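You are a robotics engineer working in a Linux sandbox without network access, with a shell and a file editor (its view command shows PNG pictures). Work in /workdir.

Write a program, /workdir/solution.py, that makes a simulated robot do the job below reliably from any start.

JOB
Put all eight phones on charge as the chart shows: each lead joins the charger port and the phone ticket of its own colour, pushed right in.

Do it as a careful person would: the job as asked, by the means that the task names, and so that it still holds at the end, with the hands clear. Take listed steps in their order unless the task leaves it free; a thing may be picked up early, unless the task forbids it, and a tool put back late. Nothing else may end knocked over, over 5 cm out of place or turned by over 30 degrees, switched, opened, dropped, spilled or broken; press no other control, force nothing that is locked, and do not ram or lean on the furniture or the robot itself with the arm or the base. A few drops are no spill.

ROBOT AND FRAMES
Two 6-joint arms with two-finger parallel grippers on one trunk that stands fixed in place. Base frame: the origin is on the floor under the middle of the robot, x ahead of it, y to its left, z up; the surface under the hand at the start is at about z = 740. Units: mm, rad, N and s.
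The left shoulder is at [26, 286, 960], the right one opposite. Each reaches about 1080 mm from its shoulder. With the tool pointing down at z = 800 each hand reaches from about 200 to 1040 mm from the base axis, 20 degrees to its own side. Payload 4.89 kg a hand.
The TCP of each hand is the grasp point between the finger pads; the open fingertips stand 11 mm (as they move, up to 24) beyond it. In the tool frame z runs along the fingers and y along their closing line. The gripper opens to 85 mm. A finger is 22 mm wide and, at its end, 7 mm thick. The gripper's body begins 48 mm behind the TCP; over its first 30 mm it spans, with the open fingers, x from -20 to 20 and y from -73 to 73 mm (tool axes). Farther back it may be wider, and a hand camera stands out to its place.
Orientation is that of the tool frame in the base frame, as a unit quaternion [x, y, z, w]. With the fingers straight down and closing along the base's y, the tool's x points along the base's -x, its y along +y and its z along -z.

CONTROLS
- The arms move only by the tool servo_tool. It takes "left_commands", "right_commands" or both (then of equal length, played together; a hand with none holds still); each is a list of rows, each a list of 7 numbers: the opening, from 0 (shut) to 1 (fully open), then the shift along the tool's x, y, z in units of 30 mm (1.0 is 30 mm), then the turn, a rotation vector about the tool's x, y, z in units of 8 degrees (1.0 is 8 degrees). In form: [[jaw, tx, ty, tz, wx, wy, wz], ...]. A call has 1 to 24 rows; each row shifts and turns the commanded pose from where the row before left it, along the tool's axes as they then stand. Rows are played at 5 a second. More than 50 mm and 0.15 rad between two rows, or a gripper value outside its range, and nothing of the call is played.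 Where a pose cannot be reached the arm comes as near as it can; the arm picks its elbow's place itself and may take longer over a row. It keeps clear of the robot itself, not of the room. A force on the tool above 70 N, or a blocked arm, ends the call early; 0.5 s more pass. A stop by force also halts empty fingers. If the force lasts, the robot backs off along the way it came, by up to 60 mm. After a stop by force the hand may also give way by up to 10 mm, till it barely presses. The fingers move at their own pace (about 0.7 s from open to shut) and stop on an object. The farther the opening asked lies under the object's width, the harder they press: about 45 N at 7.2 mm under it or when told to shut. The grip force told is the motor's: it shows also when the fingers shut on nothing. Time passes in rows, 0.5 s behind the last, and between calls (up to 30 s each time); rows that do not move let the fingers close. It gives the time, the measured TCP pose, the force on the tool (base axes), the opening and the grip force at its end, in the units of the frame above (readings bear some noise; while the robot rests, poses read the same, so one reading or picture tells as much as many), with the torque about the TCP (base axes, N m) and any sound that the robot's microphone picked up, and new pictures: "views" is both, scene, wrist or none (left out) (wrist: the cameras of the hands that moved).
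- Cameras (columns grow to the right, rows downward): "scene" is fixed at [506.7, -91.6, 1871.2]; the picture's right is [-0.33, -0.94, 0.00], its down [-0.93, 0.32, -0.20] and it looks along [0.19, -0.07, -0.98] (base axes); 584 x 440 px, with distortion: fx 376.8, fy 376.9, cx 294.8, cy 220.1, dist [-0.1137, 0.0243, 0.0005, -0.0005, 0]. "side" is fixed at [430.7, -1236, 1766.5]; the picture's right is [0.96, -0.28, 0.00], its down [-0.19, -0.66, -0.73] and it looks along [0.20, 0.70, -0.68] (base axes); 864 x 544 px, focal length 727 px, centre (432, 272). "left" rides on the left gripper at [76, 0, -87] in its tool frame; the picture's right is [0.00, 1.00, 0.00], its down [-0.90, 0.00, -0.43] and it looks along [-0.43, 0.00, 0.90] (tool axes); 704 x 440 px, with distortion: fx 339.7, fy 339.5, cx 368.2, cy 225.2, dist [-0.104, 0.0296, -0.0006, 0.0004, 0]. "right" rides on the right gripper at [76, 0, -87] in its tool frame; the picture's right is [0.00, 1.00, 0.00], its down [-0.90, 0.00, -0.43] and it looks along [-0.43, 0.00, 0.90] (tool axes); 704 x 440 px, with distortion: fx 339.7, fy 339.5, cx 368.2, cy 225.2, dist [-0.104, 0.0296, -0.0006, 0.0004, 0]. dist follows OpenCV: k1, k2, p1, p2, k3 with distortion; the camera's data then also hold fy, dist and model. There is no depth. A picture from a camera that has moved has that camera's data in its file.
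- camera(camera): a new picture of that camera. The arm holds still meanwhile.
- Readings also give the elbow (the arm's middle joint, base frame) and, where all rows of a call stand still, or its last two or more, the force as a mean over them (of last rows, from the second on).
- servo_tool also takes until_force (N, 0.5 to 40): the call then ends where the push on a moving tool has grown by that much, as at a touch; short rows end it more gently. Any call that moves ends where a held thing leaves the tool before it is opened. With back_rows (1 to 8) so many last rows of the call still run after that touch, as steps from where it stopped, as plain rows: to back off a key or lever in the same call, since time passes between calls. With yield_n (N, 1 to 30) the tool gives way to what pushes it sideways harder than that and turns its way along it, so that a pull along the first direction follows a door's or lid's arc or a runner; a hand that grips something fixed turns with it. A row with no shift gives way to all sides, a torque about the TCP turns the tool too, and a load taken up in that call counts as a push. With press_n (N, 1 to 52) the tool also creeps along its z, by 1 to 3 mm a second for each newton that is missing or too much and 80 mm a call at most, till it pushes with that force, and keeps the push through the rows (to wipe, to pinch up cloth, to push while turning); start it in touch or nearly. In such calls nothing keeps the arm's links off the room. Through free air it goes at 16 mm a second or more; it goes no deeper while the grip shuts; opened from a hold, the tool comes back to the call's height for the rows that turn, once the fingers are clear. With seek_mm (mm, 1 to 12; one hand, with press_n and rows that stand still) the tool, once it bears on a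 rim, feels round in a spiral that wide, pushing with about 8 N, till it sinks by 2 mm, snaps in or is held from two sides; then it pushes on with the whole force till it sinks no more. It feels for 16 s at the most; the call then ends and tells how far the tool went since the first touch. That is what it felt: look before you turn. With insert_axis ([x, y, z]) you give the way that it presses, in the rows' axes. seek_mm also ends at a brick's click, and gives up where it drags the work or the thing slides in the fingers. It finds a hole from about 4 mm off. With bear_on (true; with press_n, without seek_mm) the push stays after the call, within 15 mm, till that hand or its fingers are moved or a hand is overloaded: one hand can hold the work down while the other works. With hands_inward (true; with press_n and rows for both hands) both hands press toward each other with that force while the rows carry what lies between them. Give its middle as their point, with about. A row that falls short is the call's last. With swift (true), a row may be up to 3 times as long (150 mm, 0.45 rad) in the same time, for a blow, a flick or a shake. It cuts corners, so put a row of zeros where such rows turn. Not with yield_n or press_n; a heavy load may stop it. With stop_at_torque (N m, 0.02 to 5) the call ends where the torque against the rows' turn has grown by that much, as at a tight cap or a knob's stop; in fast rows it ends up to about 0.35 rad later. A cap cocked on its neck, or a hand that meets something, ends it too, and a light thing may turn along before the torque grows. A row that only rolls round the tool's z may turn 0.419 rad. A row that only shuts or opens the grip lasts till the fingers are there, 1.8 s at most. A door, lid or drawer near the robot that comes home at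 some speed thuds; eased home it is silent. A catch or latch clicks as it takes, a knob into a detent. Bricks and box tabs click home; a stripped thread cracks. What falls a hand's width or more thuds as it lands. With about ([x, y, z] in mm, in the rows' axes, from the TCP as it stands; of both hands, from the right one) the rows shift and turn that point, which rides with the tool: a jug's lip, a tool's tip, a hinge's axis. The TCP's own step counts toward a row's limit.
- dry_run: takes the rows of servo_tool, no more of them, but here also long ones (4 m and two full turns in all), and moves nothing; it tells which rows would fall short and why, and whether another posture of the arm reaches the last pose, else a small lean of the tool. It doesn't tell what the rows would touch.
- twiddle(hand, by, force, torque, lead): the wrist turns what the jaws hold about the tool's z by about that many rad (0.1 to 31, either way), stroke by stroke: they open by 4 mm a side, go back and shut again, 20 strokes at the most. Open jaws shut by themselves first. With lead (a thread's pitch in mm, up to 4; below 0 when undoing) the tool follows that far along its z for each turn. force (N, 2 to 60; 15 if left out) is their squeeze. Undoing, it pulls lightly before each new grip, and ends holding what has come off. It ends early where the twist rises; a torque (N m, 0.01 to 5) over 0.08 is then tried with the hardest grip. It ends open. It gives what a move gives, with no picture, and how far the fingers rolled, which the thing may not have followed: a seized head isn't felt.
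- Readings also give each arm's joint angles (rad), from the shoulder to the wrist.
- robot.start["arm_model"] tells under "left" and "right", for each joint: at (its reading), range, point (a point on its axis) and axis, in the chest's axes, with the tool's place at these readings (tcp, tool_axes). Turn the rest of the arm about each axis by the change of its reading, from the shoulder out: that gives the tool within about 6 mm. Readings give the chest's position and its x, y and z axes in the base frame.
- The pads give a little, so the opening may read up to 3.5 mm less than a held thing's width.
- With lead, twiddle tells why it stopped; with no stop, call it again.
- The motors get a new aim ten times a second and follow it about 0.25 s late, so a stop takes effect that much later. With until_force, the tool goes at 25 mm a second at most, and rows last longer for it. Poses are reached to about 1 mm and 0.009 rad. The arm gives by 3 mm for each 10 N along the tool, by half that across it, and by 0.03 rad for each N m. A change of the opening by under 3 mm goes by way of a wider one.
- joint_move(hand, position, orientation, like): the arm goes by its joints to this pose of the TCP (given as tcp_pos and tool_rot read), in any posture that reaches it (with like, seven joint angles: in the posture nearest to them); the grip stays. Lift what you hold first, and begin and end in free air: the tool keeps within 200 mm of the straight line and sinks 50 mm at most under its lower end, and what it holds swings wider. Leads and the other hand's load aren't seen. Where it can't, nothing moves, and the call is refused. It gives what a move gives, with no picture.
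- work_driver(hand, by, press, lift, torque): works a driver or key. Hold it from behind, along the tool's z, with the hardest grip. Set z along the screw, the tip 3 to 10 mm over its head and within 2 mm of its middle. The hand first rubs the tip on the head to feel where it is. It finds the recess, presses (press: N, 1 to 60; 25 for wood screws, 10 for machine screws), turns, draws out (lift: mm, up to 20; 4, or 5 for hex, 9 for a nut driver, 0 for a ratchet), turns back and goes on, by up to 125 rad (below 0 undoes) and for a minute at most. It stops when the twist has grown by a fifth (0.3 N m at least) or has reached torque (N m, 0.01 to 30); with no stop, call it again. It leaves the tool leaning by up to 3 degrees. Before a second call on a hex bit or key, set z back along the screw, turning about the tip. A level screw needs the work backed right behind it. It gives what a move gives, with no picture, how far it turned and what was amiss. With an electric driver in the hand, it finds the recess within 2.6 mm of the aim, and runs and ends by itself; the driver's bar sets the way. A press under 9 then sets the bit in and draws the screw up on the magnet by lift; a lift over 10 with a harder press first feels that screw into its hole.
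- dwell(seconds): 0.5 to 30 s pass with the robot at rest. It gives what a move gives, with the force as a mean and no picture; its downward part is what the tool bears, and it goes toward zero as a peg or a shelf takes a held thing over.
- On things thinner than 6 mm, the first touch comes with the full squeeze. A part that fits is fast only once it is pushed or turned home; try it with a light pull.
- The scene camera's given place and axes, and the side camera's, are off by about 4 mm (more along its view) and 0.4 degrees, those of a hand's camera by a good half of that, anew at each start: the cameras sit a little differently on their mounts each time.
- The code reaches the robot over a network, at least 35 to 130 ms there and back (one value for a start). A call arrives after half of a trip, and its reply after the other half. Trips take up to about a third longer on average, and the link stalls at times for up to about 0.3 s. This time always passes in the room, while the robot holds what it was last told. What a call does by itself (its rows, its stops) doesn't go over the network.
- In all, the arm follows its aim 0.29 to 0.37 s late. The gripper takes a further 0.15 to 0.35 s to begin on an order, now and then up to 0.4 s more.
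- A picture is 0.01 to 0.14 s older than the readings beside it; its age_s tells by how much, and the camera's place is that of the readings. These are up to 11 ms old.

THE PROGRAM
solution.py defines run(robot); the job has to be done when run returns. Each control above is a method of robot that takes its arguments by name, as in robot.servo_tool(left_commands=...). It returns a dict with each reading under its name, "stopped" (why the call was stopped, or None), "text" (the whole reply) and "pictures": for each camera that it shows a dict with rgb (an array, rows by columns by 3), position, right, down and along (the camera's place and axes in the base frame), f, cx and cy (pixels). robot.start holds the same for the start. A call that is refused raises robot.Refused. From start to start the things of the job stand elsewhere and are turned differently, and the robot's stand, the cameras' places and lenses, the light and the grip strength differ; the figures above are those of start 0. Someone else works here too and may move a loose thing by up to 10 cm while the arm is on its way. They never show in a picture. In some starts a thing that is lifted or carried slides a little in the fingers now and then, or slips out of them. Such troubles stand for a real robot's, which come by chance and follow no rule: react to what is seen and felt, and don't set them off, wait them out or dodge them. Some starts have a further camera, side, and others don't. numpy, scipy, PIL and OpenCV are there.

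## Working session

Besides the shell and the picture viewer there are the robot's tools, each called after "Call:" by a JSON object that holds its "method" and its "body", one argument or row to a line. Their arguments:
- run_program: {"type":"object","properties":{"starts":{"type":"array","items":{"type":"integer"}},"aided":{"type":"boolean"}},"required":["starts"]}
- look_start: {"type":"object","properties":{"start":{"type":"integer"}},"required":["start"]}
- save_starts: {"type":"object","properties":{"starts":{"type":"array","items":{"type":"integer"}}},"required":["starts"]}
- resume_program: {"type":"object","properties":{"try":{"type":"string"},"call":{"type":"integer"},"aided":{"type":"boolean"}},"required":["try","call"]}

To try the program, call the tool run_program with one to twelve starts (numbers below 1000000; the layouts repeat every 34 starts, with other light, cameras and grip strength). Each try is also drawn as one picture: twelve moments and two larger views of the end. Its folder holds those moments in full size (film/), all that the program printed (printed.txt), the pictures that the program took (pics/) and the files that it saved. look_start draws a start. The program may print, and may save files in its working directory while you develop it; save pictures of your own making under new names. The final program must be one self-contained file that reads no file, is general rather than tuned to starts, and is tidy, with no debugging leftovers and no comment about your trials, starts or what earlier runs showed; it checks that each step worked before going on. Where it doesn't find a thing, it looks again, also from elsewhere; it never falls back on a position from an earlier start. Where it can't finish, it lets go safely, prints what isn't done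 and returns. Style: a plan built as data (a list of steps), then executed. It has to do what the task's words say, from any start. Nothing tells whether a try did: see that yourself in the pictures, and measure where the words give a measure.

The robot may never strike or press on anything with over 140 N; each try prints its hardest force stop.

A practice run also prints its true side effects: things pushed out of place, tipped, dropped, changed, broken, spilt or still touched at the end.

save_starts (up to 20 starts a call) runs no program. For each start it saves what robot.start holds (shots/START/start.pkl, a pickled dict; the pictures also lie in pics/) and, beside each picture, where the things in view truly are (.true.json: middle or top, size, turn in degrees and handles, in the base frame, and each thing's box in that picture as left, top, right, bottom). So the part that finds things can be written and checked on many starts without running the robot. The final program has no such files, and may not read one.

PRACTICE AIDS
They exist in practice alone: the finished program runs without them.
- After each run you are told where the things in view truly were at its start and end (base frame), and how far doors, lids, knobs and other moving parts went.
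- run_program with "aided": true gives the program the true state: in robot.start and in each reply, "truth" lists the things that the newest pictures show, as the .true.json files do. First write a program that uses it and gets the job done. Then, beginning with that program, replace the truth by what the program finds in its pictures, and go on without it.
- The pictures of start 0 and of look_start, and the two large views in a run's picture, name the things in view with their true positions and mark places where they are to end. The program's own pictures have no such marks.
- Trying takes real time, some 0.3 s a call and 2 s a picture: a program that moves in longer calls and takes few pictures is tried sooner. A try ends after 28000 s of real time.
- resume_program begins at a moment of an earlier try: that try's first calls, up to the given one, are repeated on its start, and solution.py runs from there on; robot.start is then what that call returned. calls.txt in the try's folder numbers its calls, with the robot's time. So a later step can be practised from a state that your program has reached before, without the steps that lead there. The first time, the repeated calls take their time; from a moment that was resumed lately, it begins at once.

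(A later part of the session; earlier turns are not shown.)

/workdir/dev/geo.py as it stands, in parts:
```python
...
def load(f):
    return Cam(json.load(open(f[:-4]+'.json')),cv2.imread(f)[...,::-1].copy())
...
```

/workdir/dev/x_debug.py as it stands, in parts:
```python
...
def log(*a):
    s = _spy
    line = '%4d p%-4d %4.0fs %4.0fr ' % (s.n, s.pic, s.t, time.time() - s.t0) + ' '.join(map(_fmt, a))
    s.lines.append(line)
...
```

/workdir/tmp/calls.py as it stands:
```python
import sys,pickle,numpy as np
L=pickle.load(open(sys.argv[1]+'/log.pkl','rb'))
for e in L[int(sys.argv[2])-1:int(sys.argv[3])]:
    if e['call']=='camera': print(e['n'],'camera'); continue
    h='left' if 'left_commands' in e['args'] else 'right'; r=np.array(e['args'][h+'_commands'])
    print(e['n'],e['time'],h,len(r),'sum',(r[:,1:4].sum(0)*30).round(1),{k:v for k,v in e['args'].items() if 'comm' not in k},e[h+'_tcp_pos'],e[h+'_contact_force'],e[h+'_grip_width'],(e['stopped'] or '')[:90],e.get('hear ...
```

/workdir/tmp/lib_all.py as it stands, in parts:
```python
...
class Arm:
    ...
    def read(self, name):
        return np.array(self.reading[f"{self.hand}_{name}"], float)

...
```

```bash
cd /workdir && sed -n 278,590p dev/p5_job.py
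```

```text
                cost = self.awkwardness(self.arm_to_take(plug, socket), plug, socket)
                costs.append(cost + staleness(spot, self.landings[colour]) + 0.4 * abs(angle - 25 * side) + 0.3 * abs(reach - STRETCH))
                spots.append([spot, spot - 45 * way])
        spots = np.array(spots)
        added = {other: self.map.at(self.map.clutter([other]), spots) @ [150, 50] for other in self.loose() if other != colour}
        return spots[:, 0], np.array(costs), added

    def lifting_cost(self, colour, other):
        """How much speaks against lifting a lead while another still lies there."""
        cost = 130 * self.map.lies_over(other, colour) + 15 * self.setbacks[colour]
        if (colour, "charger") in self.sighted:
            plug = self.site.local_pose(self.sighted[colour, "charger"].pose)
            cost += min(150, self.map.area(other, plug, (-32, -4), (-22, 22)))
        return cost

    def plugging_cost(self, colour, other):
        """How much a lead's loop will be in the way at another's port."""
        port, phone = port_y(colour), self.sockets[colour, "phone"].place[1]
        low, high = sorted((port, phone))
        return 20 * (low - 15 < port_y(other) < high + 15) + 15 * (abs(port_y(other) - phone) < 15)

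    def order(self, colours):
        """The loose leads in the order in which they get least in each other's way, each with whether it is set aside."""
        pairs = [(colour, other) for colour in colours for other in colours if other != colour]
        lifting = {pair: self.lifting_cost(*pair) for pair in pairs}
        blockers = {colour: self.blockers(colour) for colour in colours}
        landing = {colour: self.landing_spots(colour)[1:] for colour in colours}

        @cache
        def best(left):
            options = []
            for colour in sorted(left):
                others, (costs, added) = left - {colour}, landing[colour]
                aside = bool(blockers[colour] & others)
                cost, order = best(others)
                cost += sum(lifting[colour, other] for other in others)
                if aside:
                    cost += 110 + 200 * self.moves[colour]
                else:
                    cost += sum(self.plugging_cost(colour, other) for other in others)
                    cost += 0.6 * (sum((added[other] for other in others), costs).min() - costs.min())
                options.append((cost, ((colour, aside),) + order))
            return min(options, default=(0, ()))

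        log('order', best(frozenset(colours)), {c[:3]: [] for c in ()}, {c + '<' + ','.join(sorted(o[:3] for o in b)) for c, b in blockers.items() if b}, [(a[:3], b[:3], int(v)) for (a, b), v in lifting.items() if v > 60])  #D
        return best(frozenset(colours))[1]

    def best_place(self, load, options):
        """The best of the options (cost, x, y, heading) where the held plug can be laid and then taken to its socket.

        Without any, it is the place where the plug lay.
        """
        socket, best = self.sockets[load.colour, load.end], (np.inf, self.site.local_pose(load.lay)[[0, 1, 3]])
        for cost, x, y, heading in sorted(options):
            cost += staleness(np.array([x, y]), self.landings[load.colour])
            if cost < best[0] and load.arm.attains(self.held_at(load.hold, x, y, 40, heading)):
                plugs = [self.site.pose(x, y, 4, heading + turn) + [0, 0, 0, 0, 0, load.lay[5]] for turn in (-20, 20)]
                awkward = max(self.awkwardness(self.arm_to_take(plug, socket), plug, socket) for plug in plugs)
                best = min(best, (cost + (awkward if awkward < 20 else 1000 + awkward), (x, y, heading)), key=lambda option: option[0])
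        log('place', np.array(best[1]), float(best[0]))  #D
        self.landings[load.colour].append(np.array(best[1][:2]))
        return best[1]

    def clear_strip(self, load):
        """The place (x, y, heading) for the held end of a loose lead that is to lie in the open."""
        clutter = self.map.clutter([other for other in COLOURS if other != load.colour])
        side, options = self.sides.get(load.colour, 1.0), []
        for heading in range(-165, 166, 15):
            axes = attitude(heading)[:2, :2]
            nears = level_grid((-235, 60), (-590, 591), 0.0, 20.0)[..., :2].reshape(-1, 2)
            courses = nears[:, None] + LAID * [1, side] @ axes.T
            x, y = courses[..., 0], np.abs(courses[..., 1])
            room = np.minimum(x - TABLE_FRONT, TABLE_SIDE - y) - [10, 45, 35, 10, -10, 10, 45, 55]
            loops = np.any([self.in_loop(colour, courses + [12, 0]) for colour in COLOURS], 0)
            costs = self.map.at(clutter, courses) @ [40, 150, 100, 50, 50, 50, 60, 100] + 8 * (y < 330).sum(1)
            costs += 0.05 * abs(heading - self.where(load)[3]) + 0.02 * y[:, 1]
            for index in np.flatnonzero((room > 0).all(1) & (x < 80).all(1) & ~loops.any(1)):
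                over = nears[index] - axes @ [STRETCH + HANG[0], side * HANG[1]]
                if load.arm.attains(self.held_at(load.hold, *over, TOUCH_HEIGHT + 50, heading)):
                    options.append((costs[index], *nears[index], heading + SPRING * side))
        return self.best_place(load, options)

    def clear_spot(self, load):
        """The place (x, y, heading) for the held end of a lead that is fast at its other end."""
        clutter = self.map.clutter([other for other in COLOURS if other != load.colour])
        anchor = self.sockets[load.colour, OTHER_END[load.end]].place[:2] - [57, 0]
        *lay, _, heading, _, _ = self.site.local_pose(load.lay)
        options = []
        for x, y, turn in product(np.arange(TABLE_FRONT + 43, -120, 20), anchor[1] + np.arange(-260, 261, 20), (0, 30, -30, 60, -60)):
            course = [x, y] - np.outer([0, 25, 57], attitude(heading + turn)[:2, 0])
            if 110 < np.linalg.norm(course[2] - anchor) < 230:
                cost = self.map.at(clutter, course) @ [100, 100, 30] + 0.2 * np.linalg.norm(course[0] - lay) + 0.3 * abs(turn)
                options.append((cost, x, y, heading + turn))
        return self.best_place(load, options)

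    def way_down(self, view, colour):
        """How far beside a port the fingers best come down, to miss the cables that run over it."""
        grid = level_grid((-42, -4), (-28, 28.5), 20.0, 1.0)
        cables = leads_through([view], self.site.to_base(grid + [0, port_y(colour), 0]),
                               [other for other in COLOURS if other != colour])
        return min((0, 9, -9, 17, -17), key=lambda aside: cables[np.abs(grid[..., 1] - aside) < 17].sum() + abs(aside))

    # ------------------------------------------------------------ taking and leaving

    def room_for(self, pose, opening):
        """How far the gripper is from the charger, the rack and the seated plugs at that pose."""
        return self.site.room_round(placed(pose, gripper_hull(opening)))

    def plan_grip(self, arm, plug, kind, views, lean, backs):
        """The hand's pose and opening that best keep the fingers clear of other leads, and how much is in their way."""
        half = upright_sides(kind, plug) / 2
        if not -35 < plug[4] < 25:
            raise Stuck("the plug stands askew")
        over_table = placed(plug, [-max(backs[0], 3), 0, 0])[2] - self.site.table
        grid = level_grid((-34, 20), (-26, 26.5), over_table - 2, 1.0)
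        x, y = grid[..., 0], grid[..., 1]
        things = crowding(views, placed(np.r_[plug[:2], self.site.table, plug[3], 0, 0], grid), (kind, plug))
        best_roll, options = float(np.clip(tilt_of(plug) / (4 if on_edge(plug) else 2), -20, 20)), []
        for back, left, right, roll in product(backs, (5.0, 3.5, 2.5), (5.0, 3.5, 2.5), best_roll + np.array([0, 6, -6, 10, -10])):
            tilts = np.abs(np.sin(np.radians([plug[4] + lean, roll])))
            depth = min(6.0, over_table - 0.8 - tilts @ [FINGER_WIDTH / 2, half + max(left, right) + FINGER_THICK])
            wished = rolled(hand_for(plug, hold_at(lean, depth, back)), plug, roll)
            pose = np.r_[placed(wished, [0, (left - right) / 2, 0]), arm.nearest(wished)[3:]]
            skew = FINGER_WIDTH / 2 * abs(np.sin(np.radians(pose[3] - wished[3])))
            opening = 2 * (half + skew) + left + right
            if arm.reaches(pose) and self.room_for(pose, opening) > 2:
                outer = half + skew + FINGER_THICK + 1
                swept = (np.abs(x + back) <= FINGER_WIDTH / 2 + 1) & (np.abs(y) > half)
                crowd = things[swept & (y <= outer + left) & (y >= -outer - right)].sum()
                options.append((crowd + back - 2 * (left + right) + 5 * abs(roll - best_roll), pose, opening, crowd))
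        if not options:
            raise Stuck("there is no room to grip the plug")
        return min(options, key=lambda option: option[0])[1:]

    def plan_pinch(self, views, colour, near):
        """The arm, pose and opening for pinching a lead's cable in a clear place not far from a spot."""
        centre = np.r_[near[:2], self.site.table + 2, 0, 0, 0]
        things = crowding(views, placed(centre, level_grid((-200, 200), (-200, 200), 0.0, 1.5)))
        options = []
        for stretch, skew in product(cable_stretches(views, self.site, colour, near), (0, 20, -20, 40, -40)):
            distance = np.linalg.norm(stretch[:2] - near[:2])
            opening = 14 + FINGER_WIDTH * np.tan(np.radians(abs(skew)))
            pose = stretch + [0, 0, 0, skew, 0, 0]
            pose[2] = max(stretch[2] - 6, self.site.table + 0.6) + FINGER_REACH
            swept = level_grid((-12, 12.1), (-opening / 2 - 8, opening / 2 + 8.1), 0.0, 1.5)
            beside = np.abs(swept @ attitude(-skew)[:, 1]) > 4.5
            crowd = 2.25 * sample(things, (placed(pose, swept) - centre[:3] + 200)[..., 1::-1] / 1.5)[beside].sum()
            cost = 2 * crowd + abs(distance - 50) + abs(skew) + 2 * (stretch[2] - self.site.table)
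            options.append((cost + 3 * staleness(pose[:2], self.pinches[colour]), pose, opening, crowd))
        for cost, pose, opening, crowd in sorted(options, key=lambda option: option[0]):
            if self.room_for(pose, opening) > 8:
                for arm in self.arms:
                    pose = arm.unwound(pose)
                    if arm.attains(raised(pose, 30)):
                        log('pinch', arm.hand, self.loc(pose), opening, 'cost', cost, crowd, len(options))  #D
                        return arm, pose, opening
        raise Trouble("the cable can't be pinched")

    def descend(self, arm, pose, opening):
        """Lowers the open fingers to a pose, in stages that take out the arm's error; gives how far short they stop."""
        arm.opening = opening
        self.travel(arm, raised(pose, 18))
        for height in (10, 0, 0):
            if np.abs(arm.pose - pose)[:3].max() > 1.2:
                arm.move(raised(pose, height), step=3, until_force=5)
                log('stage', height, arm.pose - raised(pose, height), arm.read('contact_force'), bool(arm.reading['stopped']))  #D
        log('down', arm.pose - pose, arm.read('contact_force'), bool(arm.reading['stopped']))  #D
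        return arm.pose[2] - pose[2]

    def brush_aside(self, arm):
        """Spreads the fingers on what they have come down on, to draw it out of their way."""
        pressing = raised(arm.pose, -2)
        if self.room_for(pressing, WIDE_OPENING) > 3:
            arm.look()  #D
            arm.move(pressing, rest=0)
            log('BRUSH', arm.pose - pressing, arm.read('contact_force'))  #D
            arm.grip(WIDE_OPENING)
            arm.move(raised(pressing, 15), rest=0)
            arm.look()  #D

    def reach_down(self, arm, pose, opening, slack=3.2, shut_to=0):
        """Brings the open fingers to a pose and shuts them; gives the width of what they hold."""
        if self.descend(arm, pose, opening) > slack:
            self.brush_aside(arm)
            if self.descend(arm, pose, opening) > slack:
                raise Stuck("something is in the fingers' way")
        width = arm.grip(shut_to)
        log('width', width, arm.read('contact_force'))  #D
        return width

    def take_tilted(self, arm, kind, plug, pose, opening):
        """Presses a tilted plug flat on the table in a light grip, and grips it so; gives its new pose and the width."""
        self.reach_down(arm, pose, opening, shut_to=SHAPES[kind].width + 2.5)
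        arm.move(raised(pose, -12 * abs(np.sin(np.radians(pose[5])))), step=1, until_force=3)
        log('sunk', arm.pose - pose, arm.read('contact_force'), bool(arm.reading['stopped']))  #D
        arm.grip(SHAPES[kind].width - 1.5)
        level = rolled(arm.pose, plug, -arm.pose[5])
        arm.move(level, turn=3, rest=0)
        arm.look()  #D
        log('unrolled', arm.read('grip_width'), arm.read('grip_force'), self.loc(arm.pose))  #D
        arm.move(raised(level, -14), step=1.5, until_force=20)
        log('pressed', arm.read('grip_width'), arm.read('grip_force'), arm.read('contact_force'), self.loc(arm.pose))  #D
        return resting_poses(self.site, kind, plug)[0], arm.grip(0)

    def take(self, arm, colour, end, plug, views, lean, backs=(GRIP_BACK, GRIP_BACK + 2)):
        """Grips a plug where it lies, with the hand leaning that far against it."""
        kind, bold, plug = self.sockets[colour, end].kind, self.setbacks[colour] >= 3, arm.unwound(plug)
        pose, opening, crowd = self.plan_grip(arm, plug, kind, views, lean, backs)
        log('grip', arm.hand, self.loc(pose), opening, crowd)  #D
        if crowd > 120 and not bold:
            raise Stuck("other leads crowd the plug")
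        lowest = placed(plug, solids(kind)[0])[:, 2].min() - self.site.table
        may_level = lowest < 1.5 and abs(plug[4]) < 10 and not on_edge(plug) and kind != "round"
        if may_level and abs(tilt_of(plug)) > 9:
            plug, width = self.take_tilted(arm, kind, plug, pose, opening)
        else:
            width = self.reach_down(arm, pose, opening)
            if may_level and 0.7 < width - SHAPES[kind].width < 2.4:
                arm.grip(opening)
                plug, width = self.take_tilted(arm, kind, plug, raised(pose, 3.2), opening)
        log('taken', width, arm.read('contact_force'), self.loc(arm.pose))  #D
        if width < 2:
            raise (Stuck if bold else Trouble)("the fingers shut on nothing")
        excess = 3.9 if kind == "round" and (bold or crowd < 10) else 1.7 if on_edge(plug) else 1.1
        if not -1.5 < width - upright_sides(kind, plug) < excess:
            raise Stuck(f"the fingers shut to {width:.1f} mm")
        hand = arm.pose
        hold = Hold((plug[:3] - hand[:3]) @ attitude(*hand[3:]) * [1, 0, 1], hand[4] - plug[4])
        return Load(arm, hold, colour, end, np.r_[plug[:5], 90 * on_edge(plug)])

    def take_seated(self, colour, end):
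        """Grips a plug in its socket."""
        socket = self.sockets[colour, end]
        home = self.home_of(socket)
        arm = self.arm_to_take(home, socket)
        hold = hold_at(self.lean_for(arm, socket), back=GRIP_BACK + 2)
        if self.reach_down(arm, hand_for(home, hold), SHAPES[socket.kind].width + 8) < 6:
            self.note_unseated(colour, end)
            raise Trouble("the plug has left its socket")
        return Load(arm, hold, colour, end, home)

    def meeting_poses(self, load, hold):
        """Poses for the giving and the taking hand, square to each other round the plug's axis."""
        giver, taker = load.arm, self.partner(load.arm)
        if load.colour in self.loose():
            places = [(-150, y, FLIGHT_HEIGHT) for y in sorted(range(-300, 301, 50), key=abs)]
        else:
            anchor = self.sockets[load.colour, OTHER_END[load.end]].place[1]
            places = [(-110, anchor + giver.side * aside, 170) for aside in (40, 80, 120, 160, 0, -40, -80)]
        for place in places:
            plug = self.site.pose(*place)
            giving = rolled(hand_for(plug, load.hold), plug, -45 * giver.side)
            taking = rolled(hand_for(plug, hold), plug, 45 * giver.side)
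            if giver.stretch(giving)[0] > 25 and taker.stretch(taking)[0] > 25:
                return giving, taking
        raise Trouble("the hands can't meet")

    def hand_over(self, load):
        """Passes a plug that stood on its edge to the other hand, which takes it by its narrow sides."""
        giver, taker, socket = load.arm, self.partner(load.arm), self.sockets[load.colour, load.end]
        width, hold = SHAPES[socket.kind].width, hold_at(self.lean_for(taker, socket), 4.0, GRIP_BACK + 2.5)
        giving, taking = self.meeting_poses(load, hold)
        giver.go(giving, step=35)
        giver.go(giving, rest=2)
        giver.look()  #D
        if giver.read("grip_width") < SHAPES[socket.kind].thick - 2:
            raise Trouble("the plug slipped from the fingers")
        taker.opening = width + 14
        taker.go(backed(taking, 110), backed(taking, 22))
        taker.look()  #D
        arrived = taker.move(taking, step=4, until_force=6)
        log('meet', taker.pose - taking, arrived)  #D
        if not (arrived and abs(taker.grip(0) - width) < 1.5):
            log('width', taker.read('grip_width'))  #D
            self.withdraw(taker)
            raise Trouble("the other hand missed the plug")
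        log('width', taker.read('grip_width'), taker.read('contact_force'))  #D
        self.withdraw(giver)
        return load._replace(arm=taker, hold=hold, lay=taker.unwound(load.lay))

    def withdraw(self, arm):
        """Takes a hand off the plug that the other one holds."""
        arm.grip(float(arm.read("grip_width")) + 10)
        arm.go(backed(arm.pose, 30), backed(arm.pose, 110), step=25)
        self.rest(arm)

    def check_hold(self, load):
        """Makes sure by feel and by sight that the plug sits in the fingers as it did, or a little farther back."""
        arm, kind = load.arm, self.sockets[load.colour, load.end].kind
        if arm.read("grip_width") < SHAPES[kind].width - 2:
            raise Trouble("the plug slipped in the fingers")
        thought = plug_in_hand(arm.pose, load.hold)
        seen, agree = fit_plug([arm.look()], load.colour, kind, thought, (3, 1, 2, 1, 6, 1), (6.0, 4.0, 2.5, 1.5))
        log('hold', load.hold.offset, load.hold.lean, 'seen', (seen[:3] - thought[:3]) @ attitude(*thought[3:]), seen[3:] - thought[3:], agree)  #D
        if agree > 0.6 and (np.linalg.norm(seen[:3] - thought[:3]) > 6 or abs(seen[4] - thought[4]) > 9):
            raise Trouble("the plug slid in the fingers")
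        ahead = np.clip((seen - thought)[:3] @ attitude(*thought[3:])[:, 0], -3, 0) if agree > 0.4 else 0
        return load._replace(hold=load.hold._replace(offset=load.hold.offset + ahead * attitude(0, -load.hold.lean)[:, 0]))

    def set_down(self, load, x, y, heading):
        """Lowers the held end till it rests, and lets it go."""
        height = 4 + 3 * on_edge(load.lay)
        self.carry(load, (x, y, height + 30, heading), (x, y, height + 12, heading))
        load.arm.move(self.held_at(load.hold, x, y, height + 0.5, heading), step=4, until_force=5)
        self.expected[load.colour, load.end] = plug_in_hand(load.arm.pose, load.hold)[:3]
        self.let_go()

    def release(self, arm):
        """Opens the fingers a little. Over the table they then rise and open wide, lest the plug wedge between them.

        What is held in the air, away from all sockets, is brought down to the table first.
        """
        width = float(arm.read("grip_width"))
```

```bash
cd /workdir && cut -c1-190 runs/030_start264/log.txt | grep -v '^\S* *\S* *ready' | tail -70
```

```text
 200 p200   348s  584r == plug_in green charger
 205 p205   364s  599r sight right [-78.7 -482.3 4.0 -55.5 0.2 -0.6] 0.97 -> [-78.7 -482.1 4.0 -54.9 0.0 0.0] 0.97
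 205 p205   364s  599r grip right [-90.9 -466.9 24.5 -54.9 0.0 0.0] 23.50 6.38
 207 p205   368s  603r stage 10 [0.0 -0.3 0.4 0.2 0.2 -0.2] [0.1 -0.4 0.3] False
 208 p205   370s  604r stage 0 [0.1 -0.2 0.1 -0.3 0.0 0.4] [-0.1 0.6 -0.2] False
 208 p205   370s  604r down [0.1 -0.2 0.1 -0.3 0.0 0.4] [-0.1 0.6 -0.2] False
 209 p205   371s  607r width 16.00 [0.3 0.4 -0.1]
 209 p205   371s  607r taken 16.00 [0.3 0.4 -0.1] [-90.8 -467.1 24.6 -55.1 0.0 0.4]
 212 p212   377s  619r landing [-171.8 194.3] 12.64 side 1.00 aside 0.00
 215 p215   382s  630r hold [19.2 0.0 -20.6] 0.04 seen [1.8 -0.7 -2.6] [-0.1 2.5 -0.1] 0.82
 215 p215   382s  630r LOWERING [-64.0 71.3 225.1 0.2 0.1 0.2]
 215 p215   382s  630r Traceback (most recent call last):
  File "solution.py", line 1816, in execute
    action(job, *arguments)
    ~~~~~~^^^^^^^^^^^^^^^^^
  File "solution.py", line 1715, in plug_in
    return self.deliver(self.take(arm, colour, end, plug, views, lean_against(plug, self.lean_for(arm, socket))))
           ~~~~~~~~~~~~^^^^^^^^^^^^^^^^^^^^^^^^^^^^^^^^^^^^^^^^^^^^^^^^^^^^^^^^^^^^^^^^^^^^^^^^^^^^^^^^^^^^^^^^^^
  File "solution.py", line 1690, in deliver
    self.push_in(self.fly_to_port(load) if load.colour in self.loose() else self.swing_to_socket(load))
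                 ~~~~~~~~~~~~~~~~^^^^^^
  File "solution.py", line 1624, in fly_to_port
    self.carry(load, (-26, beside, 75), (-21, beside, PORT_HEIGHT), rest=0)
    ~~~~~~~~~~^^^^^^^^^^^^^^^^^^^^^^^^^^^^^^^^^^^^^^^^^^^^^^^^^^^^^^^^^^^^^
  File "solution.py", line 1077, in carry
    load.arm.go(*[self.held_at(load.hold, *place) for place in places], step=step, **options)
    ~~~~~~~~~~~^^^^^^^^^^^^^^^^^^^^^^^^^^^^^^^^^^^^^^^^^^^^^^^^^^^^^^^^^^^^^^^^^^^^^^^^^^^^^^
  File "solution.py", line 941, in go
    if not self.move(*poses, **options):
           ~~~~~~~~~^^^^^^^^^^^^^^^^^^^
  File "solution.py", line 937, in move
    return self.play(rows + [np.zeros(6)] * rest, **options)
           ~~~~~~~~~^^^^^^^^^^^^^^^^^^^^^^^^^^^^^^^^^^^^^^^^
  File "solution.py", line 922, in play
    self.reading = self.note(self.robot.servo_tool(**{f"{self.hand}_commands": rows[first:first + 24]}, **options))
                             ~~~~~~~~~~~~~~~~~~~~~^^^^^^^^^^^^^^^^^^^^^^^^^^^^^^^^^^^^^^^^^^^^^^^^^^^^^^^^^^^^^^^^
  File "solution.py", line 1855, in call
    if s.n >= LIMIT: raise KeyError("limit")
                     ^^^^^^^^^^^^^^^^^^^^^^^
KeyError: 'limit'

During handling of the above exception, another exception occurred:

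Traceback (most recent call last):
  File "solution.py", line 1877, in run
    _run(robot)
    ~~~~^^^^^^^
  File "solution.py", line 1837, in run
    execute(job, plan)
    ~~~~~~~^^^^^^^^^^^
  File "solution.py", line 1818, in execute
    job.let_go()
    ~~~~~~~~~~^^
  File "solution.py", line 1568, in let_go
    self.release(arm)
    ~~~~~~~~~~~~^^^^^
  File "solution.py", line 1557, in release
    arm.move(spot, raised(spot, self.site.table + FINGER_REACH + 6 - spot[2]), step=20, until_force=8)
    ~~~~~~~~^^^^^^^^^^^^^^^^^^^^^^^^^^^^^^^^^^^^^^^^^^^^^^^^^^^^^^^^^^^^^^^^^^^^^^^^^^^^^^^^^^^^^^^^^^
  File "solution.py", line 937, in move
    return self.play(rows + [np.zeros(6)] * rest, **options)
           ~~~~~~~~~^^^^^^^^^^^^^^^^^^^^^^^^^^^^^^^^^^^^^^^^
  File "solution.py", line 922, in play
    self.reading = self.note(self.robot.servo_tool(**{f"{self.hand}_commands": rows[first:first + 24]}, **options))
                             ~~~~~~~~~~~~~~~~~~~~~^^^^^^^^^^^^^^^^^^^^^^^^^^^^^^^^^^^^^^^^^^^^^^^^^^^^^^^^^^^^^^^^
  File "solution.py", line 1855, in call
    if s.n >= LIMIT: raise KeyError("limit")
                     ^^^^^^^^^^^^^^^^^^^^^^^
KeyError: 'limit'
```

```bash
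cd /workdir && cut -c1-170 runs/030_start264/log.txt | grep -v ' ready \| stage \| width \| taken ' | head -62; echo ......; cut -c1-170 runs/030_start244/log.txt | grep -n -A16 'plug_in purple charger\|set_aside purple' | head -60
```

```text
   0 p0       0s    0r == locate_charger
   0 p0       0s    0r == measure_sockets
  18 p18     27s   33r site [824.8 -130.9 770.8] -0.00 0.92 left:1.960,-0.438,-2.303,0.050,0.376,-0.188 right:-1.296,1.488,-2.334,-0.150,0.150,0.020
  18 p18     27s   34r phone red [(1.25, 'round', [79.5, 194.0, 43.3])]
  18 p18     27s   34r phone orange [(1.88, 'flat', [79.7, 269.0, 40.3]), (0.28, 'round', [83.4, -6.0, 43.3])]
  18 p18     27s   35r phone yellow [(2.53, 'flat', [79.8, 119.2, 40.3]), (0.36, 'round', [76.6, 35.0, 43.3])]
  18 p18     27s   35r phone green [(1.73, 'round', [79.8, -43.8, 43.3])]
  18 p18     27s   35r phone blue [(2.54, 'flat', [80.0, 31.0, 40.3]), (0.16, 'round', [78.7, 0.8, 43.3])]
  18 p18     27s   35r phone purple [(1.48, 'round', [79.5, -193.7, 43.3])]
  18 p18     27s   36r phone pink [(1.72, 'flat', [79.7, -118.8, 40.3]), (0.31, 'round', [78.8, -147.7, 43.3])]
  18 p18     27s   37r phone white [(2.6, 'flat', [80.2, -268.8, 40.3])]
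  18 p18     27s   37r == survey_leads
  31 p31     47s   66r survey red:-56.594,303.813,74.959,0.961,-1.000 orange:-101.636,136.482,88.274,0.946,-1.000 yellow:-49.956,-226.543,-58.192,0.954,1.000 green:-75.85
  31 p31     47s   68r order (np.float64(292.5078559791999), (('orange', True), ('red', False), ('yellow', False), ('pink', False), ('green', False), ('white', False), ('
  31 p31     47s   68r == set_aside orange charger
  35 p35     59s   78r sight left [-101.6 136.5 4.0 88.3 -0.1 0.4] 0.95 -> [-101.6 136.8 4.0 88.3 -0.0 -0.0] 0.99
  35 p35     59s   79r grip left [-102.1 119.3 24.5 88.3 -0.0 -0.0] 26.00 0.91
  38 p35     65s   83r down [-0.6 0.2 0.1 0.0 -0.3 0.2] [-0.1 1.0 1.1] False
  40 p35     69s   95r place [45.0 590.0 45.0] 12.48
  48 p35     89s  129r == survey_leads
  61 p61    106s  159r survey red:-56.778,304.027,74.754,0.943,-1.000 yellow:-49.139,-226.003,-57.373,0.946,1.000 green:-75.361,-480.307,-52.433,0.968,1.000 blue:-141.666
  61 p61    106s  160r order (np.float64(87.30448066288014), (('red', False), ('yellow', False), ('pink', False), ('green', False), ('white', False), ('purple', False), (
  61 p61    106s  160r == plug_in red charger
  66 p66    121s  177r sight left [-56.8 304.0 4.0 74.8 -0.3 -0.4] 0.94 -> [-56.3 305.9 4.0 75.4 -0.0 0.0] 0.88
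  66 p66    121s  177r grip left [-61.9 289.3 24.5 75.4 -0.0 0.0] 23.50 31.36
  69 p66    127s  182r down [-0.7 0.6 0.1 -0.1 0.0 -0.0] [0.4 -0.1 0.5] False
  73 p73    134s  198r landing [-242.1 178.7] 20.32 side -1.00 aside 0.00
  76 p76    139s  209r hold [18.1 -0.0 -21.0] 0.00 seen [1.4 -0.6 -0.7] [0.2 0.7 -0.1] 0.64
  82 p81    147s  226r enter [4.4 0.2 -0.3 0.3] [-8.2 2.9 1.6] False
  83 p81    149s  231r push -0.95 [-24.2 4.1 5.0] ['snap'] False
  85 p81    152s  234r == plug_in red phone
  91 p91    160s  246r sight left [-241.6 154.3 4.5 -124.4 -0.1 1.5] 0.97 -> [-242.5 155.1 4.5 -124.8 -0.0 0.0] 0.97
  91 p91    160s  246r grip left [-231.2 171.2 25.5 -124.8 6.0 0.0] 19.00 0.14
  94 p91    166s  251r down [0.4 -0.3 0.7 0.2 0.1 0.0] [0.7 0.8 -0.3] False
  98 p98    173s  269r hold [17.3 -0.0 -23.8] 6.15 seen [0.6 -0.6 -0.8] [-0.4 1.1 0.1] 0.70
 103 p102   180s  283r enter [7.0 0.1 0.0 -0.2] [-3.2 1.9 1.9] False
 104 p102   182s  289r push -2.04 [-12.1 3.6 2.6] ['snap'] False
 106 p102   185s  293r == plug_in yellow charger
 111 p111   194s  303r sight right [-49.1 -226.0 4.0 -57.4 -0.2 -0.9] 0.95 -> [-50.3 -226.3 4.0 -58.1 -0.0 -0.0] 0.96
 111 p111   194s  303r grip right [-59.5 -211.4 24.5 -58.1 -0.0 -0.0] 26.00 0.00
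 114 p111   200s  307r down [-0.3 0.4 0.6 -0.2 0.1 0.1] [-0.2 0.2 0.7] False
 118 p118   206s  322r landing [-210.4 189.0] 18.02 side 1.00 aside 0.00
 121 p121   212s  336r hold [18.0 0.0 -21.0] -0.36 seen [0.9 -0.6 -1.0] [-0.3 -0.8 0.0] 0.81
 126 p125   219s  351r enter [4.4 0.7 -0.2 -0.2] [-7.6 0.1 1.1] False
 127 p125   221s  356r push -0.44 [-21.1 -2.1 3.1] ['snap'] False
 129 p125   224s  360r == plug_in yellow phone
 135 p135   232s  372r sight right [-194.4 202.3 3.3 92.7 -0.5 -1.6] 0.92 -> [-194.7 202.8 3.3 93.6 -0.0 -0.0] 0.90
 135 p135   232s  372r grip right [-193.4 183.0 25.5 93.6 6.0 -0.0] 22.00 0.00
 138 p135   237s  377r down [-0.2 0.5 -0.3 0.3 0.1 -0.3] [-0.2 -0.6 -0.8] False
 142 p142   244s  396r hold [16.9 -0.0 -23.8] 6.33 seen [-1.2 -0.6 0.6] [0.0 -2.7 -0.1] 0.77
 147 p146   250s  412r enter [4.6 0.4 -0.1 0.1] [0.5 -0.1 0.1] True
 149 p146   253s  416r == plug_in pink charger
 153 p153   258s  424r sight right [-229.4 -170.2 4.0 -118.1 -1.4 -2.0] 0.91 -> [-206.2 -166.0 4.0 -154.7 -0.0 -0.0] 0.86
 153 p153   258s  425r grip right [-189.1 -156.6 24.5 -154.7 -0.0 -0.0] 23.50 250.38
 153 p153   258s  425r TROUBLE other leads crowd the plug
 153 p153   258s  425r == survey_leads
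 166 p166   277s  460r survey green:-75.479,-480.820,-52.593,0.964,1.000 blue:-141.581,397.738,73.328,0.806,1.000 purple:-204.241,132.088,73.613,0.963,-1.000 white:-244.0
 166 p166   277s  460r order (np.float64(111.46230907622635), (('pink', False), ('green', False), ('white', False), ('purple', False), ('blue', False), ('orange', False))
 166 p166   277s  460r == free_lead pink
 173 p173   297s  482r pinch right [-125.1 -87.4 24.3 -124.7 0.0 0.0] 14.00 cost 77.08 1.32 185
 177 p173   307s  491r down [-0.2 -0.2 -0.3 0.4 0.0 -0.2] [-0.6 0.8 0.7] False
 179 p173   311s  503r place [45.0 -410.0 60.0] 16.32
......
39:  93 p93    183s  271r == set_aside purple charger
40-  97 p97    195s  282r sight left [-218.8 63.9 4.0 111.8 -0.1 -0.0] 0.93 -> [-218.9 63.7 4.0 112.5 -0.0 0.0] 0.95
41-  97 p97    195s  282r grip left [-213.4 47.0 24.5 112.5 0.0 0.0] 23.50 27.49
42-  99 p97    200s  286r stage 10 [-0.2 -0.3 0.3 0.1 -0.2 -0.1] [-0.1 0.2 0.5] False
43- 100 p97    201s  288r stage 0 [-0.1 -0.3 8.4 0.1 -0.3 -0.2] [-0.1 0.5 1.2] True
44- 101 p97    202s  290r stage 0 [-0.0 -0.4 8.5 0.1 -0.1 -0.1] [0.7 -0.2 1.2] True
45- 101 p97    202s  290r down [-0.0 -0.4 8.5 0.1 -0.1 -0.1] [0.7 -0.2 1.2] True
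46- 103 p102   203s  293r BRUSH [-0.4 0.1 2.0 -0.6 0.2 0.1] [0.4 -0.3 4.4]
47- 108 p106   210s  301r stage 10 [1.0 -0.6 -0.4 0.1 0.1 0.1] [0.3 -0.7 -0.1] False
48- 109 p106   211s  302r stage 0 [0.7 -1.0 8.6 0.1 0.1 0.1] [-0.4 0.1 0.5] True
49- 110 p106   213s  304r stage 0 [0.6 -1.0 8.6 0.1 -0.0 -0.2] [0.1 -0.5 0.8] True
50- 110 p106   213s  304r down [0.6 -1.0 8.6 0.1 -0.0 -0.2] [0.1 -0.5 0.8] True
51- 111 p106   214s  305r TROUBLE something is in the fingers' way
52- 111 p106   214s  305r == survey_leads
53- 124 p124   234s  333r survey red:-104.973,340.893,101.351,0.956,-1.000 yellow:-2.777,-269.078,-102.585,0.946,1.000 green:-80.353,-337.019,-59.884,0.949,1.000 blue:-187.5
54- 124 p124   234s  334r order (np.float64(223.92815805608151), (('red', False), ('purple', True), ('green', False), ('blue', False), ('orange', False), ('yellow', False), 
55- 124 p124   234s  334r == plug_in red charger
--
85: 170 p166   316s  479r == set_aside purple charger
86- 174 p174   322s  488r sight right [-219.2 62.9 4.0 111.4 -0.2 -0.2] 0.93 -> [-218.8 62.8 4.0 111.7 -0.0 0.0] 0.99
87- 174 p174   322s  488r grip right [-213.5 46.1 24.5 111.7 -0.0 0.0] 23.50 29.74
88- 176 p174   326s  492r stage 10 [1.5 -0.6 0.8 0.2 -0.3 -0.1] [0.3 0.3 -0.2] False
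89- 177 p174   328s  495r stage 0 [1.7 -0.6 8.5 0.2 -0.3 -0.1] [-0.5 0.6 0.3] True
90- 178 p174   329s  496r stage 0 [1.9 -0.7 8.6 0.2 0.1 0.1] [-0.6 -0.6 0.9] True
91- 178 p174   329s  496r down [1.9 -0.7 8.6 0.2 0.1 0.1] [-0.6 -0.6 0.9] True
92- 180 p179   330s  499r BRUSH [0.2 0.1 1.9 0.0 0.0 0.0] [-0.3 -0.5 4.7]
93- 185 p183   337s  508r stage 10 [0.1 1.1 -0.3 -0.3 0.1 0.1] [0.2 0.6 0.3] False
94- 186 p183   338s  510r stage 0 [0.2 1.1 8.6 -0.2 0.1 -0.1] [0.0 -0.4 0.9] True
95- 187 p183   339s  511r stage 0 [0.2 1.0 8.6 0.3 -0.0 -0.2] [0.0 0.2 1.9] True
96- 187 p183   339s  511r down [0.2 1.0 8.6 0.3 -0.0 -0.2] [0.0 0.2 1.9] True
97- 188 p183   341s  513r TROUBLE something is in the fingers' way
98- 188 p183   341s  513r == survey_leads
99- 201 p201   362s  545r survey yellow:-2.215,-268.765,-102.157,0.899,1.000 green:-80.223,-337.103,-60.264,0.944,1.000 blue:-153.426,359.808,70.881,0.815,-1.000 white:-149.
100- 201 p201   362s  546r order (np.float64(307.5281613611354), (('green', True), ('yellow', False), ('purple', False), ('blue', False), ('orange', False), ('pink', False), 
101- 201 p201   362s  546r == set_aside green charger
```

```bash
cd /workdir && cat dev/p4_arm.py; for s in 220 244 256 264; do grep ' down ' runs/030_start$s/log.txt | cut -c1-120; done
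```

```text
# ---------------------------------------------------------------- the arms

Hold = namedtuple("Hold", "offset lean")    # a plug's front face from the TCP, and the hand's lean against it


def hand_for(plug, hold):
    """The hand's pose that brings a held plug to that pose."""
    angles = np.array([plug[3], plug[4] + hold.lean, 0.0])
    return np.r_[plug[:3] - attitude(*angles) @ hold.offset, angles]


def plug_in_hand(hand, hold):
    return np.r_[placed(hand, hold.offset), hand[3], hand[4] - hold.lean, hand[5]]


def hold_at(lean, depth=3.0, back=GRIP_BACK):
    """The hold with the fingertips that deep beyond the plug's axis."""
    return Hold(attitude(0, -lean) @ [back, 0, 0] - (FINGER_REACH - depth) * UP, lean)


def lean_against(plug, least):
    """How far the hand leans against a plug: it stays upright over one whose nose is down."""
    return float(np.clip(-plug[4], least, 18))


def raised(pose, height):
    return np.asarray(pose, float) + np.r_[height * UP, 0, 0, 0]


def rolled(pose, plug, angle):
    """A pose, turned by that angle round a plug's axis."""
    turn = Rotation.from_rotvec(angle * attitude(*plug[3:5])[:, 0], degrees=True).as_matrix()
    heading, lean, roll = angles_of(turn @ attitude(*pose[3:]))
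    return np.r_[plug[:3] + turn @ (pose[:3] - plug[:3]), pose[3] + wrap(heading - pose[3]), lean, roll]


def backed(pose, distance):
    """A hand's pose, drawn back along its fingers."""
    return np.r_[placed(pose, distance * UP), pose[3:]]


def steps_between(start, end, step, turn):
    way = end - start
    count = int(np.ceil(max(np.linalg.norm(way[:3]) / step, np.linalg.norm(way[3:]) / turn, 1e-6)))
    return [start + way * (index + 1) / count for index in range(count)]


def gripper_hull(opening):
    """Points on the outside of the gripper and its camera, in the hand's axes."""
    gap = opening / 2
    heights, half_widths, half_lengths = zip((0, gap + 7, 11), (30, gap + 9, 11), (37, gap + 15, 13), (45, gap + 28, 19),
                                             (52, gap + 32, 20), (92, 66, 20), (110, 66, 38))
    points = [[x * np.interp(z, heights, half_lengths), y * np.interp(z, heights, half_widths), z - FINGER_REACH]
              for z in range(0, 111, 5) for x in (-1, 0, 1) for y in (-1, -0.5, 0, 0.5, 1)]
    return np.array(points + [[x, y, 70.0] for x in (-95, -60) for y in (-25, 0, 25)])


class Arm:
    """One arm, moved through lists of poses."""

    def __init__(self, robot, hand, sounds):
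        self.robot, self.hand, self.sounds = robot, hand, sounds
        self.reading = robot.start
        self.opening = FULL_OPENING
        self.mount = self.site = None   # how the camera sits and where the table is, once they are measured
        self.side = 1.0 if hand == "left" else -1.0
        model = robot.start["arm_model"][hand]
        joints = np.array(model["point"], float)
        self.shoulder = joints[0] + robot.start["chest position"]
        self.span = np.linalg.norm(joints[3] - joints[0]) + np.linalg.norm(joints[4] - joints[3])
        self.offset = np.linalg.norm(joints[5] - joints[4])
        along = np.array(model["tool_axes"][2], float)
        self.tool_length = (model["tcp"] - joints[5]) @ along
        self.wrist = np.linalg.norm(np.cross(joints[6] - joints[5], along))
        self.roll_limit = np.degrees(model["range"][6][1])
        self.rest = np.r_[self.shoulder + [400, self.side * 200, 70], 0, 0, 0]

    def read(self, name):
        return np.array(self.reading[f"{self.hand}_{name}"], float)

    @property
    def pose(self):
        angles = angles_of(Rotation.from_quat(self.read("tool_rot")).as_matrix() * [-1.0, 1.0, -1.0])
        joints = self.read("joint angles")
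        wound = self.side * np.degrees(joints[6] - joints[0])
        angles[0] = wound + wrap(angles[0] - wound)
        return np.r_[self.read("tcp_pos"), angles]

    def stretch(self, pose):
        """How many mm the arm has to spare at that pose, and the bearing of its plane."""
        along = tool_axes(pose)[:, 2]
        wrist = pose[:3] - self.tool_length * along - self.shoulder
        bearing = np.arctan2(wrist[1], wrist[0]) + self.side * np.arcsin(min(1, self.offset / np.hypot(*wrist[:2])))
        normal = np.array([-np.sin(bearing), np.cos(bearing), 0.0])
        link = wrist - self.wrist * unit(np.cross(along, normal))
        return self.span - np.linalg.norm(link - normal * (link @ normal)), np.degrees(bearing)

    def reaches(self, pose):
        return self.stretch(pose)[0] > 12

    def nearest(self, pose):
        """The pose, drawn toward the shoulder and turned as far as is needed to reach it."""
        pose = np.array(pose, float)
        while not self.reaches(pose):
            pose[:2] += 2 * unit(self.shoulder[:2] - pose[:2])
        bearing = self.stretch(pose)[1]
        pose[3] = bearing + np.clip(pose[3] - bearing, 9 - self.roll_limit, self.roll_limit - 9)
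        return pose

    def attains(self, pose):
        return np.allclose(self.nearest(pose), pose)

    def unwound(self, pose):
        """The same pose, with its heading counted the way that the wrist turns to it."""
        bearing = self.stretch(pose)[1]
        return np.r_[pose[:3], bearing + wrap(pose[3] - bearing), pose[4:]]

    def note(self, reply):
        if reply.get("heard"):
            self.sounds.append(str(reply["heard"]))
        return reply

    def play(self, rows, **options):
        """Plays rows of shifts and turns with the present opening; tells whether they ran to the end."""
        rows = [[float(self.opening / FULL_OPENING)] + [float(value) for value in row] for row in rows]
        for first in range(0, len(rows), 24):
            self.reading = self.note(self.robot.servo_tool(**{f"{self.hand}_commands": rows[first:first + 24]}, **options))
            if self.reading["stopped"]:
                return False
        return True

    def move(self, *poses, step=45.0, turn=8.2, rest=1, **options):
        """Goes through the poses, in lines as straight as its reach allows; tells whether nothing stopped it."""
        way, rows = [self.pose], []
        for pose in poses:
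            for between in steps_between(way[-1], self.nearest(pose), step, turn):
                way += steps_between(way[-1], self.nearest(between), 49.0, 8.4)
        for start, end in zip(way, way[1:]):
            axes = tool_axes(start)
            twist = Rotation.from_matrix(axes.T @ tool_axes(end)).as_rotvec(degrees=True)
            rows.append(np.r_[axes.T @ (end - start)[:3] / 30, twist / 8])
        return self.play(rows + [np.zeros(6)] * rest, **options)

    def go(self, *poses, **options):
        """Like move, but it has to arrive."""
        if not self.move(*poses, **options):
            raise Trouble(f"the {self.hand} hand was {self.reading['stopped'][:120]}")
        if np.linalg.norm(self.pose[:3] - self.nearest(poses[-1])[:3]) > 12:
            raise Trouble(f"the {self.hand} hand didn't arrive")

    def travel(self, pose, level):
        """Goes to a pose, keeping above that level on the way."""
        start = self.pose
        way = [raised(start, level - start[2])] if start[2] < level - 5 else []
        way += [raised(pose, level - pose[2])] if pose[2] < level - 5 else []
        self.go(*way, pose)

    def grip(self, opening):
        """Opens or shuts the fingers; gives the opening that they reach."""
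        self.opening = opening
        self.play([np.zeros(6)])
        return float(self.read("grip_width"))

    def look(self):
        """A picture, placed by the hand's own pose."""
        picture = self.note(self.robot.camera(camera=self.hand))["pictures"][self.hand]
        return View(dict(picture, position=placed(self.pose, CAMERA_AT)), self.mount, self.site)
  40 p36     71s   91r down [0.5 0.3 -0.1 -0.5 0.4 0.1] [0.7 -0.5 1.1] False
  70 p67    132s  190r down [-0.8 -1.0 -0.9 -0.1 0.1 0.1] [0.2 -0.8 0.4] False
 100 p97    194s  287r down [-1.0 -0.9 0.5 -0.2 0.2 0.3] [-1.1 -1.0 0.2] False
 131 p128   258s  378r down [-0.6 -0.0 1.1 -0.2 0.3 0.2] [0.2 1.0 -0.6] False
 156 p153   298s  458r down [1.0 -1.0 -0.0 -0.0 -0.2 -0.1] [-0.1 -0.3 -0.8] False
 175 p172   329s  519r down [-0.0 0.3 -0.7 -0.2 0.1 0.1] [0.4 -0.1 -0.2] False
 200 p196   372s  596r down [0.9 0.4 -0.5 0.1 -0.2 0.3] [0.0 0.2 1.3] False
  38 p35     68s   87r down [0.4 -0.6 -0.2 0.1 -0.1 0.6] [0.1 -0.3 -0.1] False
  70 p66    140s  193r down [0.9 -0.1 -0.3 0.1 0.0 -0.2] [-0.2 0.1 0.5] False
 101 p97    202s  290r down [-0.0 -0.4 8.5 0.1 -0.1 -0.1] [0.7 -0.2 1.2] True
 110 p106   213s  304r down [0.6 -1.0 8.6 0.1 -0.0 -0.2] [0.1 -0.5 0.8] True
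 132 p128   254s  353r down [0.1 -0.8 -0.1 -0.2 0.0 0.2] [0.3 -0.3 -0.3] False
 157 p154   295s  428r down [0.7 0.3 0.6 -0.2 0.1 -0.1] [-0.3 -1.0 -0.1] False
 178 p174   329s  496r down [1.9 -0.7 8.6 0.2 0.1 0.1] [-0.6 -0.6 0.9] True
 187 p183   339s  511r down [0.2 1.0 8.6 0.3 -0.0 -0.2] [0.0 0.2 1.9] True
 209 p206   382s  565r down [-0.1 -0.4 -0.2 -0.1 0.1 0.3] [0.9 0.6 0.1] False
  38 p35     65s   88r down [-0.9 -0.1 -0.3 0.0 -0.4 -0.3] [0.2 0.2 -0.2] False
  61 p58    110s  148r down [-0.0 -1.2 -0.5 0.1 0.1 0.2] [-0.2 0.8 0.4] False
  91 p88    172s  247r down [0.3 0.3 0.9 0.0 -0.1 0.4] [-0.2 -0.1 0.4] False
 122 p118   241s  346r down [0.6 0.0 0.2 0.0 -0.1 -0.1] [0.1 0.0 0.2] False
 152 p149   305s  459r down [-0.6 -0.2 0.7 -0.1 0.0 0.0] [0.0 0.3 -0.4] False
 182 p179   370s  566r down [-0.5 0.7 0.2 -0.2 -0.1 0.1] [0.4 0.0 0.6] False
 206 p203   412s  625r down [0.4 -0.1 -0.5 -0.1 0.1 0.4] [-0.1 -0.9 0.9] False
  38 p35     65s   83r down [-0.6 0.2 0.1 0.0 -0.3 0.2] [-0.1 1.0 1.1] False
  69 p66    127s  182r down [-0.7 0.6 0.1 -0.1 0.0 -0.0] [0.4 -0.1 0.5] False
  94 p91    166s  251r down [0.4 -0.3 0.7 0.2 0.1 0.0] [0.7 0.8 -0.3] False
 114 p111   200s  307r down [-0.3 0.4 0.6 -0.2 0.1 0.1] [-0.2 0.2 0.7] False
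 138 p135   237s  377r down [-0.2 0.5 -0.3 0.3 0.1 -0.3] [-0.2 -0.6 -0.8] False
 177 p173   307s  491r down [-0.2 -0.2 -0.3 0.4 0.0 -0.2] [-0.6 0.8 0.7] False
 208 p205   370s  604r down [0.1 -0.2 0.1 -0.3 0.0 0.4] [-0.1 0.6 -0.2] False
```

```bash
cd /workdir && python tmp/calls.py runs/030_start264 142 151; ls runs/030_start264; ls runs/030_start264/pics | head -80 | tr '\n' ' '; cat tmp/tr.py; cat tmp/v.py
```

```text
142 camera
143 245.2 right 2 sum [-14.    2.   49.9] {} [868.2, -10.3, 845.0] [-0.4, 0.9, 0.7] 12.1   []
144 246.6 right 3 sum [-2.9 -1.4 12.4] {} [871.7, -12.0, 832.9] [-0.4, -0.2, -0.2] 12.1   []
145 247.6 right 2 sum [-3.7  0.3  0.4] {} [875.1, -11.5, 833.1] [-0.2, 0.1, -0.6] 12.1   []
146 camera
147 250.4 right 10 sum [-11.3  -0.2   1.4] {'until_force': 10} [884.1, -11.3, 832.9] [0.5, -0.1, 0.1] 12.1 stopped in row 10 (right hand): the force on the tool changed by as much as was asked; the snap []
148 251.5 right 1 sum [0. 0. 0.] {} [883.9, -11.2, 833.0] [0.6, 0.5, -0.3] 19.8   []
149 252.8 right 3 sum [ -4.4  -0.  -42.6] {} [883.7, -11.0, 875.2] [-0.7, -0.4, 0.4] 19.8   []
150 256.7 right 16 sum [ -86.1 -311.9   -1.8] {} [635.2, -310.1, 875.5] [-0.1, -0.1, 0.1] 26.0   []
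151 camera
calls.txt
film
film.png
log.pkl
log.txt
pics
printed.txt
solution.py
000_left.json 000_left.png 000_right.json 000_right.png 000_scene.json 000_scene.png 000_side.json 000_side.png 004_left.json 004_left.png 006_left.json 006_left.png 008_left.json 008_left.png 012_right.json 012_right.png 015_right.json 015_right.png 017_right.json 017_right.png 019_right.json 019_right.png 022_right.json 022_right.png 024_right.json 024_right.png 027_right.json 027_right.png 029_right.json 029_right.png 031_right.json 031_right.png 035_left.json 035_left.png 037_left.json 037_left.png 040_left.json 040_left.png 042_left.json 042_left.png 062_left.json 062_left.png 064_left.json 064_left.png 067_left.json 067_left.png 071_right.json 071_right.png 073_right.json 073_right.png 075_right.json 075_right.png 079_left.json 079_left.png 081_left.json 081_left.png 090_left.json 090_left.png 094_left.json 094_left.png 099_left.json 099_left.png 107_left.json 107_left.png 109_left.json 109_left.png 111_left.json 111_left.png 120_left.json 120_left.png 124_left.json 124_left.png 133_right.json 133_right.png 135_right.json 135_right.png 143_right.json 143_right.png 146_right.json 146_right.png import sys,re
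# prints the steps that had trouble, briefly;  A=1: all steps;  R=from,to: call range
import os
lo,hi=map(int,os.environ.get('R','0,99999').split(','))
for d in sys.argv[1:]:
    d=d if '/' in d and 'runs' in d else 'runs/'+d.replace('/','_start')
    L=open(d+'/log.txt').read().split('\n'); blocks=[[]]
    for l in L:
        if ' == ' in l: blocks.append([])
        blocks[-1].append(l)
    print('#####',d); ok=[]
    for b in blocks:
        if not b or not b[0].strip() or not lo<=int(b[0].split()[0])<=hi: continue
        if os.environ.get('A') or any(k in l for l in b for k in('TROUBLE','HEARD','Traceback')):
            if ok: print('ok:',' '.join(ok)); ok=[]
            push=[]
            for l in b:
                l=re.sub(r' +\d+s +\d+r','',l); w=l.split()
                if len(w)<3: continue
                if w[2] in('ready','enter','order','down','survey','costs','FAILED','phone','site','inspect') and not os.environ.get('X'): continue
                if w[2]=='push': push.append(w[3]+('S' if 'snap' in l else '')); continue
                if push: print('      push',' '.join(push)); push=[]
                l=re.sub(r'(\d)\.\d(?=[ \]])',r'\1',l).replace('-0 ','0 ').replace('-0]','0]')
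                if w[2]=='hold': l=re.sub(r'hold .*seen','hold',l)
                if w[2]=='width': l=l[:l.index('[')]
                print(re.sub(r'^ *\d+ ','',l)[:int(os.environ.get('W',130))])
            if push: print('      push',' '.join(push))
        elif ' == ' in b[0]:
            w=b[0].split(); ok.append(w[1]+':'+'-'.join([w[5][:4]]*(w[5]!='plug_in')+[x[:3] for x in w[6:]]))
    if ok: print('ok:',' '.join(ok))
import sys; sys.path.insert(0,'/workdir/dev')
from tools import *
# v.py cols scale run:n,n,n ...   [crop x0,y0,x1,y1 through env C]
L=lib(); c=int(sys.argv[1]); s=float(sys.argv[2]); ims=[]
for a in sys.argv[3:]:
    r,ns=a.split(':'); r=r.replace('/','_start'); R=Run(r,L)
    for n in ns.split(','):
        n=int(n); n=min(R.files,key=lambda m:abs(m-n)+.1*(m>n)); im=cv2.resize(cv2.imread(R.files[n]),(704,440))
        if os.environ.get('C'): x0,y0,x1,y1=map(int,os.environ['C'].split(',')); im=im[y0:y1,x0:x1]
        im=cv2.resize(im,None,fx=s,fy=s,interpolation=cv2.INTER_CUBIC if s>1 else cv2.INTER_AREA); cv2.putText(im,f'{r[4:]}:{n}',(4,16),0,.55,(0,255,255),2); ims.append(im)
while len(ims)%c: ims.append(ims[0]*0)
cv2.imwrite('/workdir/tmp/a.png',np.vstack([np.hstack(ims[i:i+c]) for i in range(0,len(ims),c)]))
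```

```bash
cd /workdir && python - <<'E'
import re,glob
# enter calls with no push after them (snap heard in enter)
for f in sorted(glob.glob('runs/0[23]*/log.txt')):
    L=open(f).read().splitlines()
    step=''
    for i,l in enumerate(L):
        if '==' in l: step=l.split('==')[1]
        if ' enter ' in l and i+1<len(L) and '==' in L[i+1]:
            print(f[5:18],step,l[22:110])
E
```

```text
020_start73/l  plug_in pink phone  enter [3.2 -0.1 -0.6 -0.3] [-0.1 0.2 -1.0] True
020_start86/l  plug_in orange phone  enter [5.4 -0.6 -0.0 0.2] [-5.6 0.9 3.3] False
024_start147/  plug_in yellow phone  enter [4.6 -0.0 -0.1 0.1] [-7.0 0.2 1.0] False
024_start147/  plug_in pink phone  enter [4.0 -0.2 0.4 -0.1] [1.4 0.7 1.0] True
024_start152/  plug_in yellow phone  enter [5.4 0.2 0.1 0.2] [-6.8 0.0 0.5] False
024_start159/  plug_in yellow phone  enter [4.5 -0.2 -0.4 -0.1] [-0.1 0.5 -0.2] True
026_start175/  plug_in orange phone  enter [6.3 -0.3 0.0 0.2] [-7.1 0.1 0.8] False
026_start180/  plug_in orange phone  enter [4.8 -0.5 0.2 -0.1] [-7.0 0.4 0.2] False
026_start180/  plug_in pink phone  enter [6.2 -0.8 -0.0 0.4] [-6.6 1.0 -0.7] False
029_start246/  plug_in white phone  enter [4.1 -0.5 -0.3 0.2] [1.4 0.0 -0.2] True
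030_start264/  plug_in yellow phone  enter [4.6 0.4 -0.1 0.1] [0.5 -0.1 0.1] True
```

```bash
cd /workdir && python - <<'E'
import pickle
L=pickle.load(open('runs/030_start264/log.pkl','rb'))
print(type(L), len(L))
for e in L:
    s=str(e)
    if 'the snap' in s:
        i=s.index('the snap'); print(s[i-150:i+300]); break
E
C=180,120,560,440 python tmp/v.py 3 1.5 030/244:97,102,106,174,179,183
```

```text
<class 'list'> 215
```

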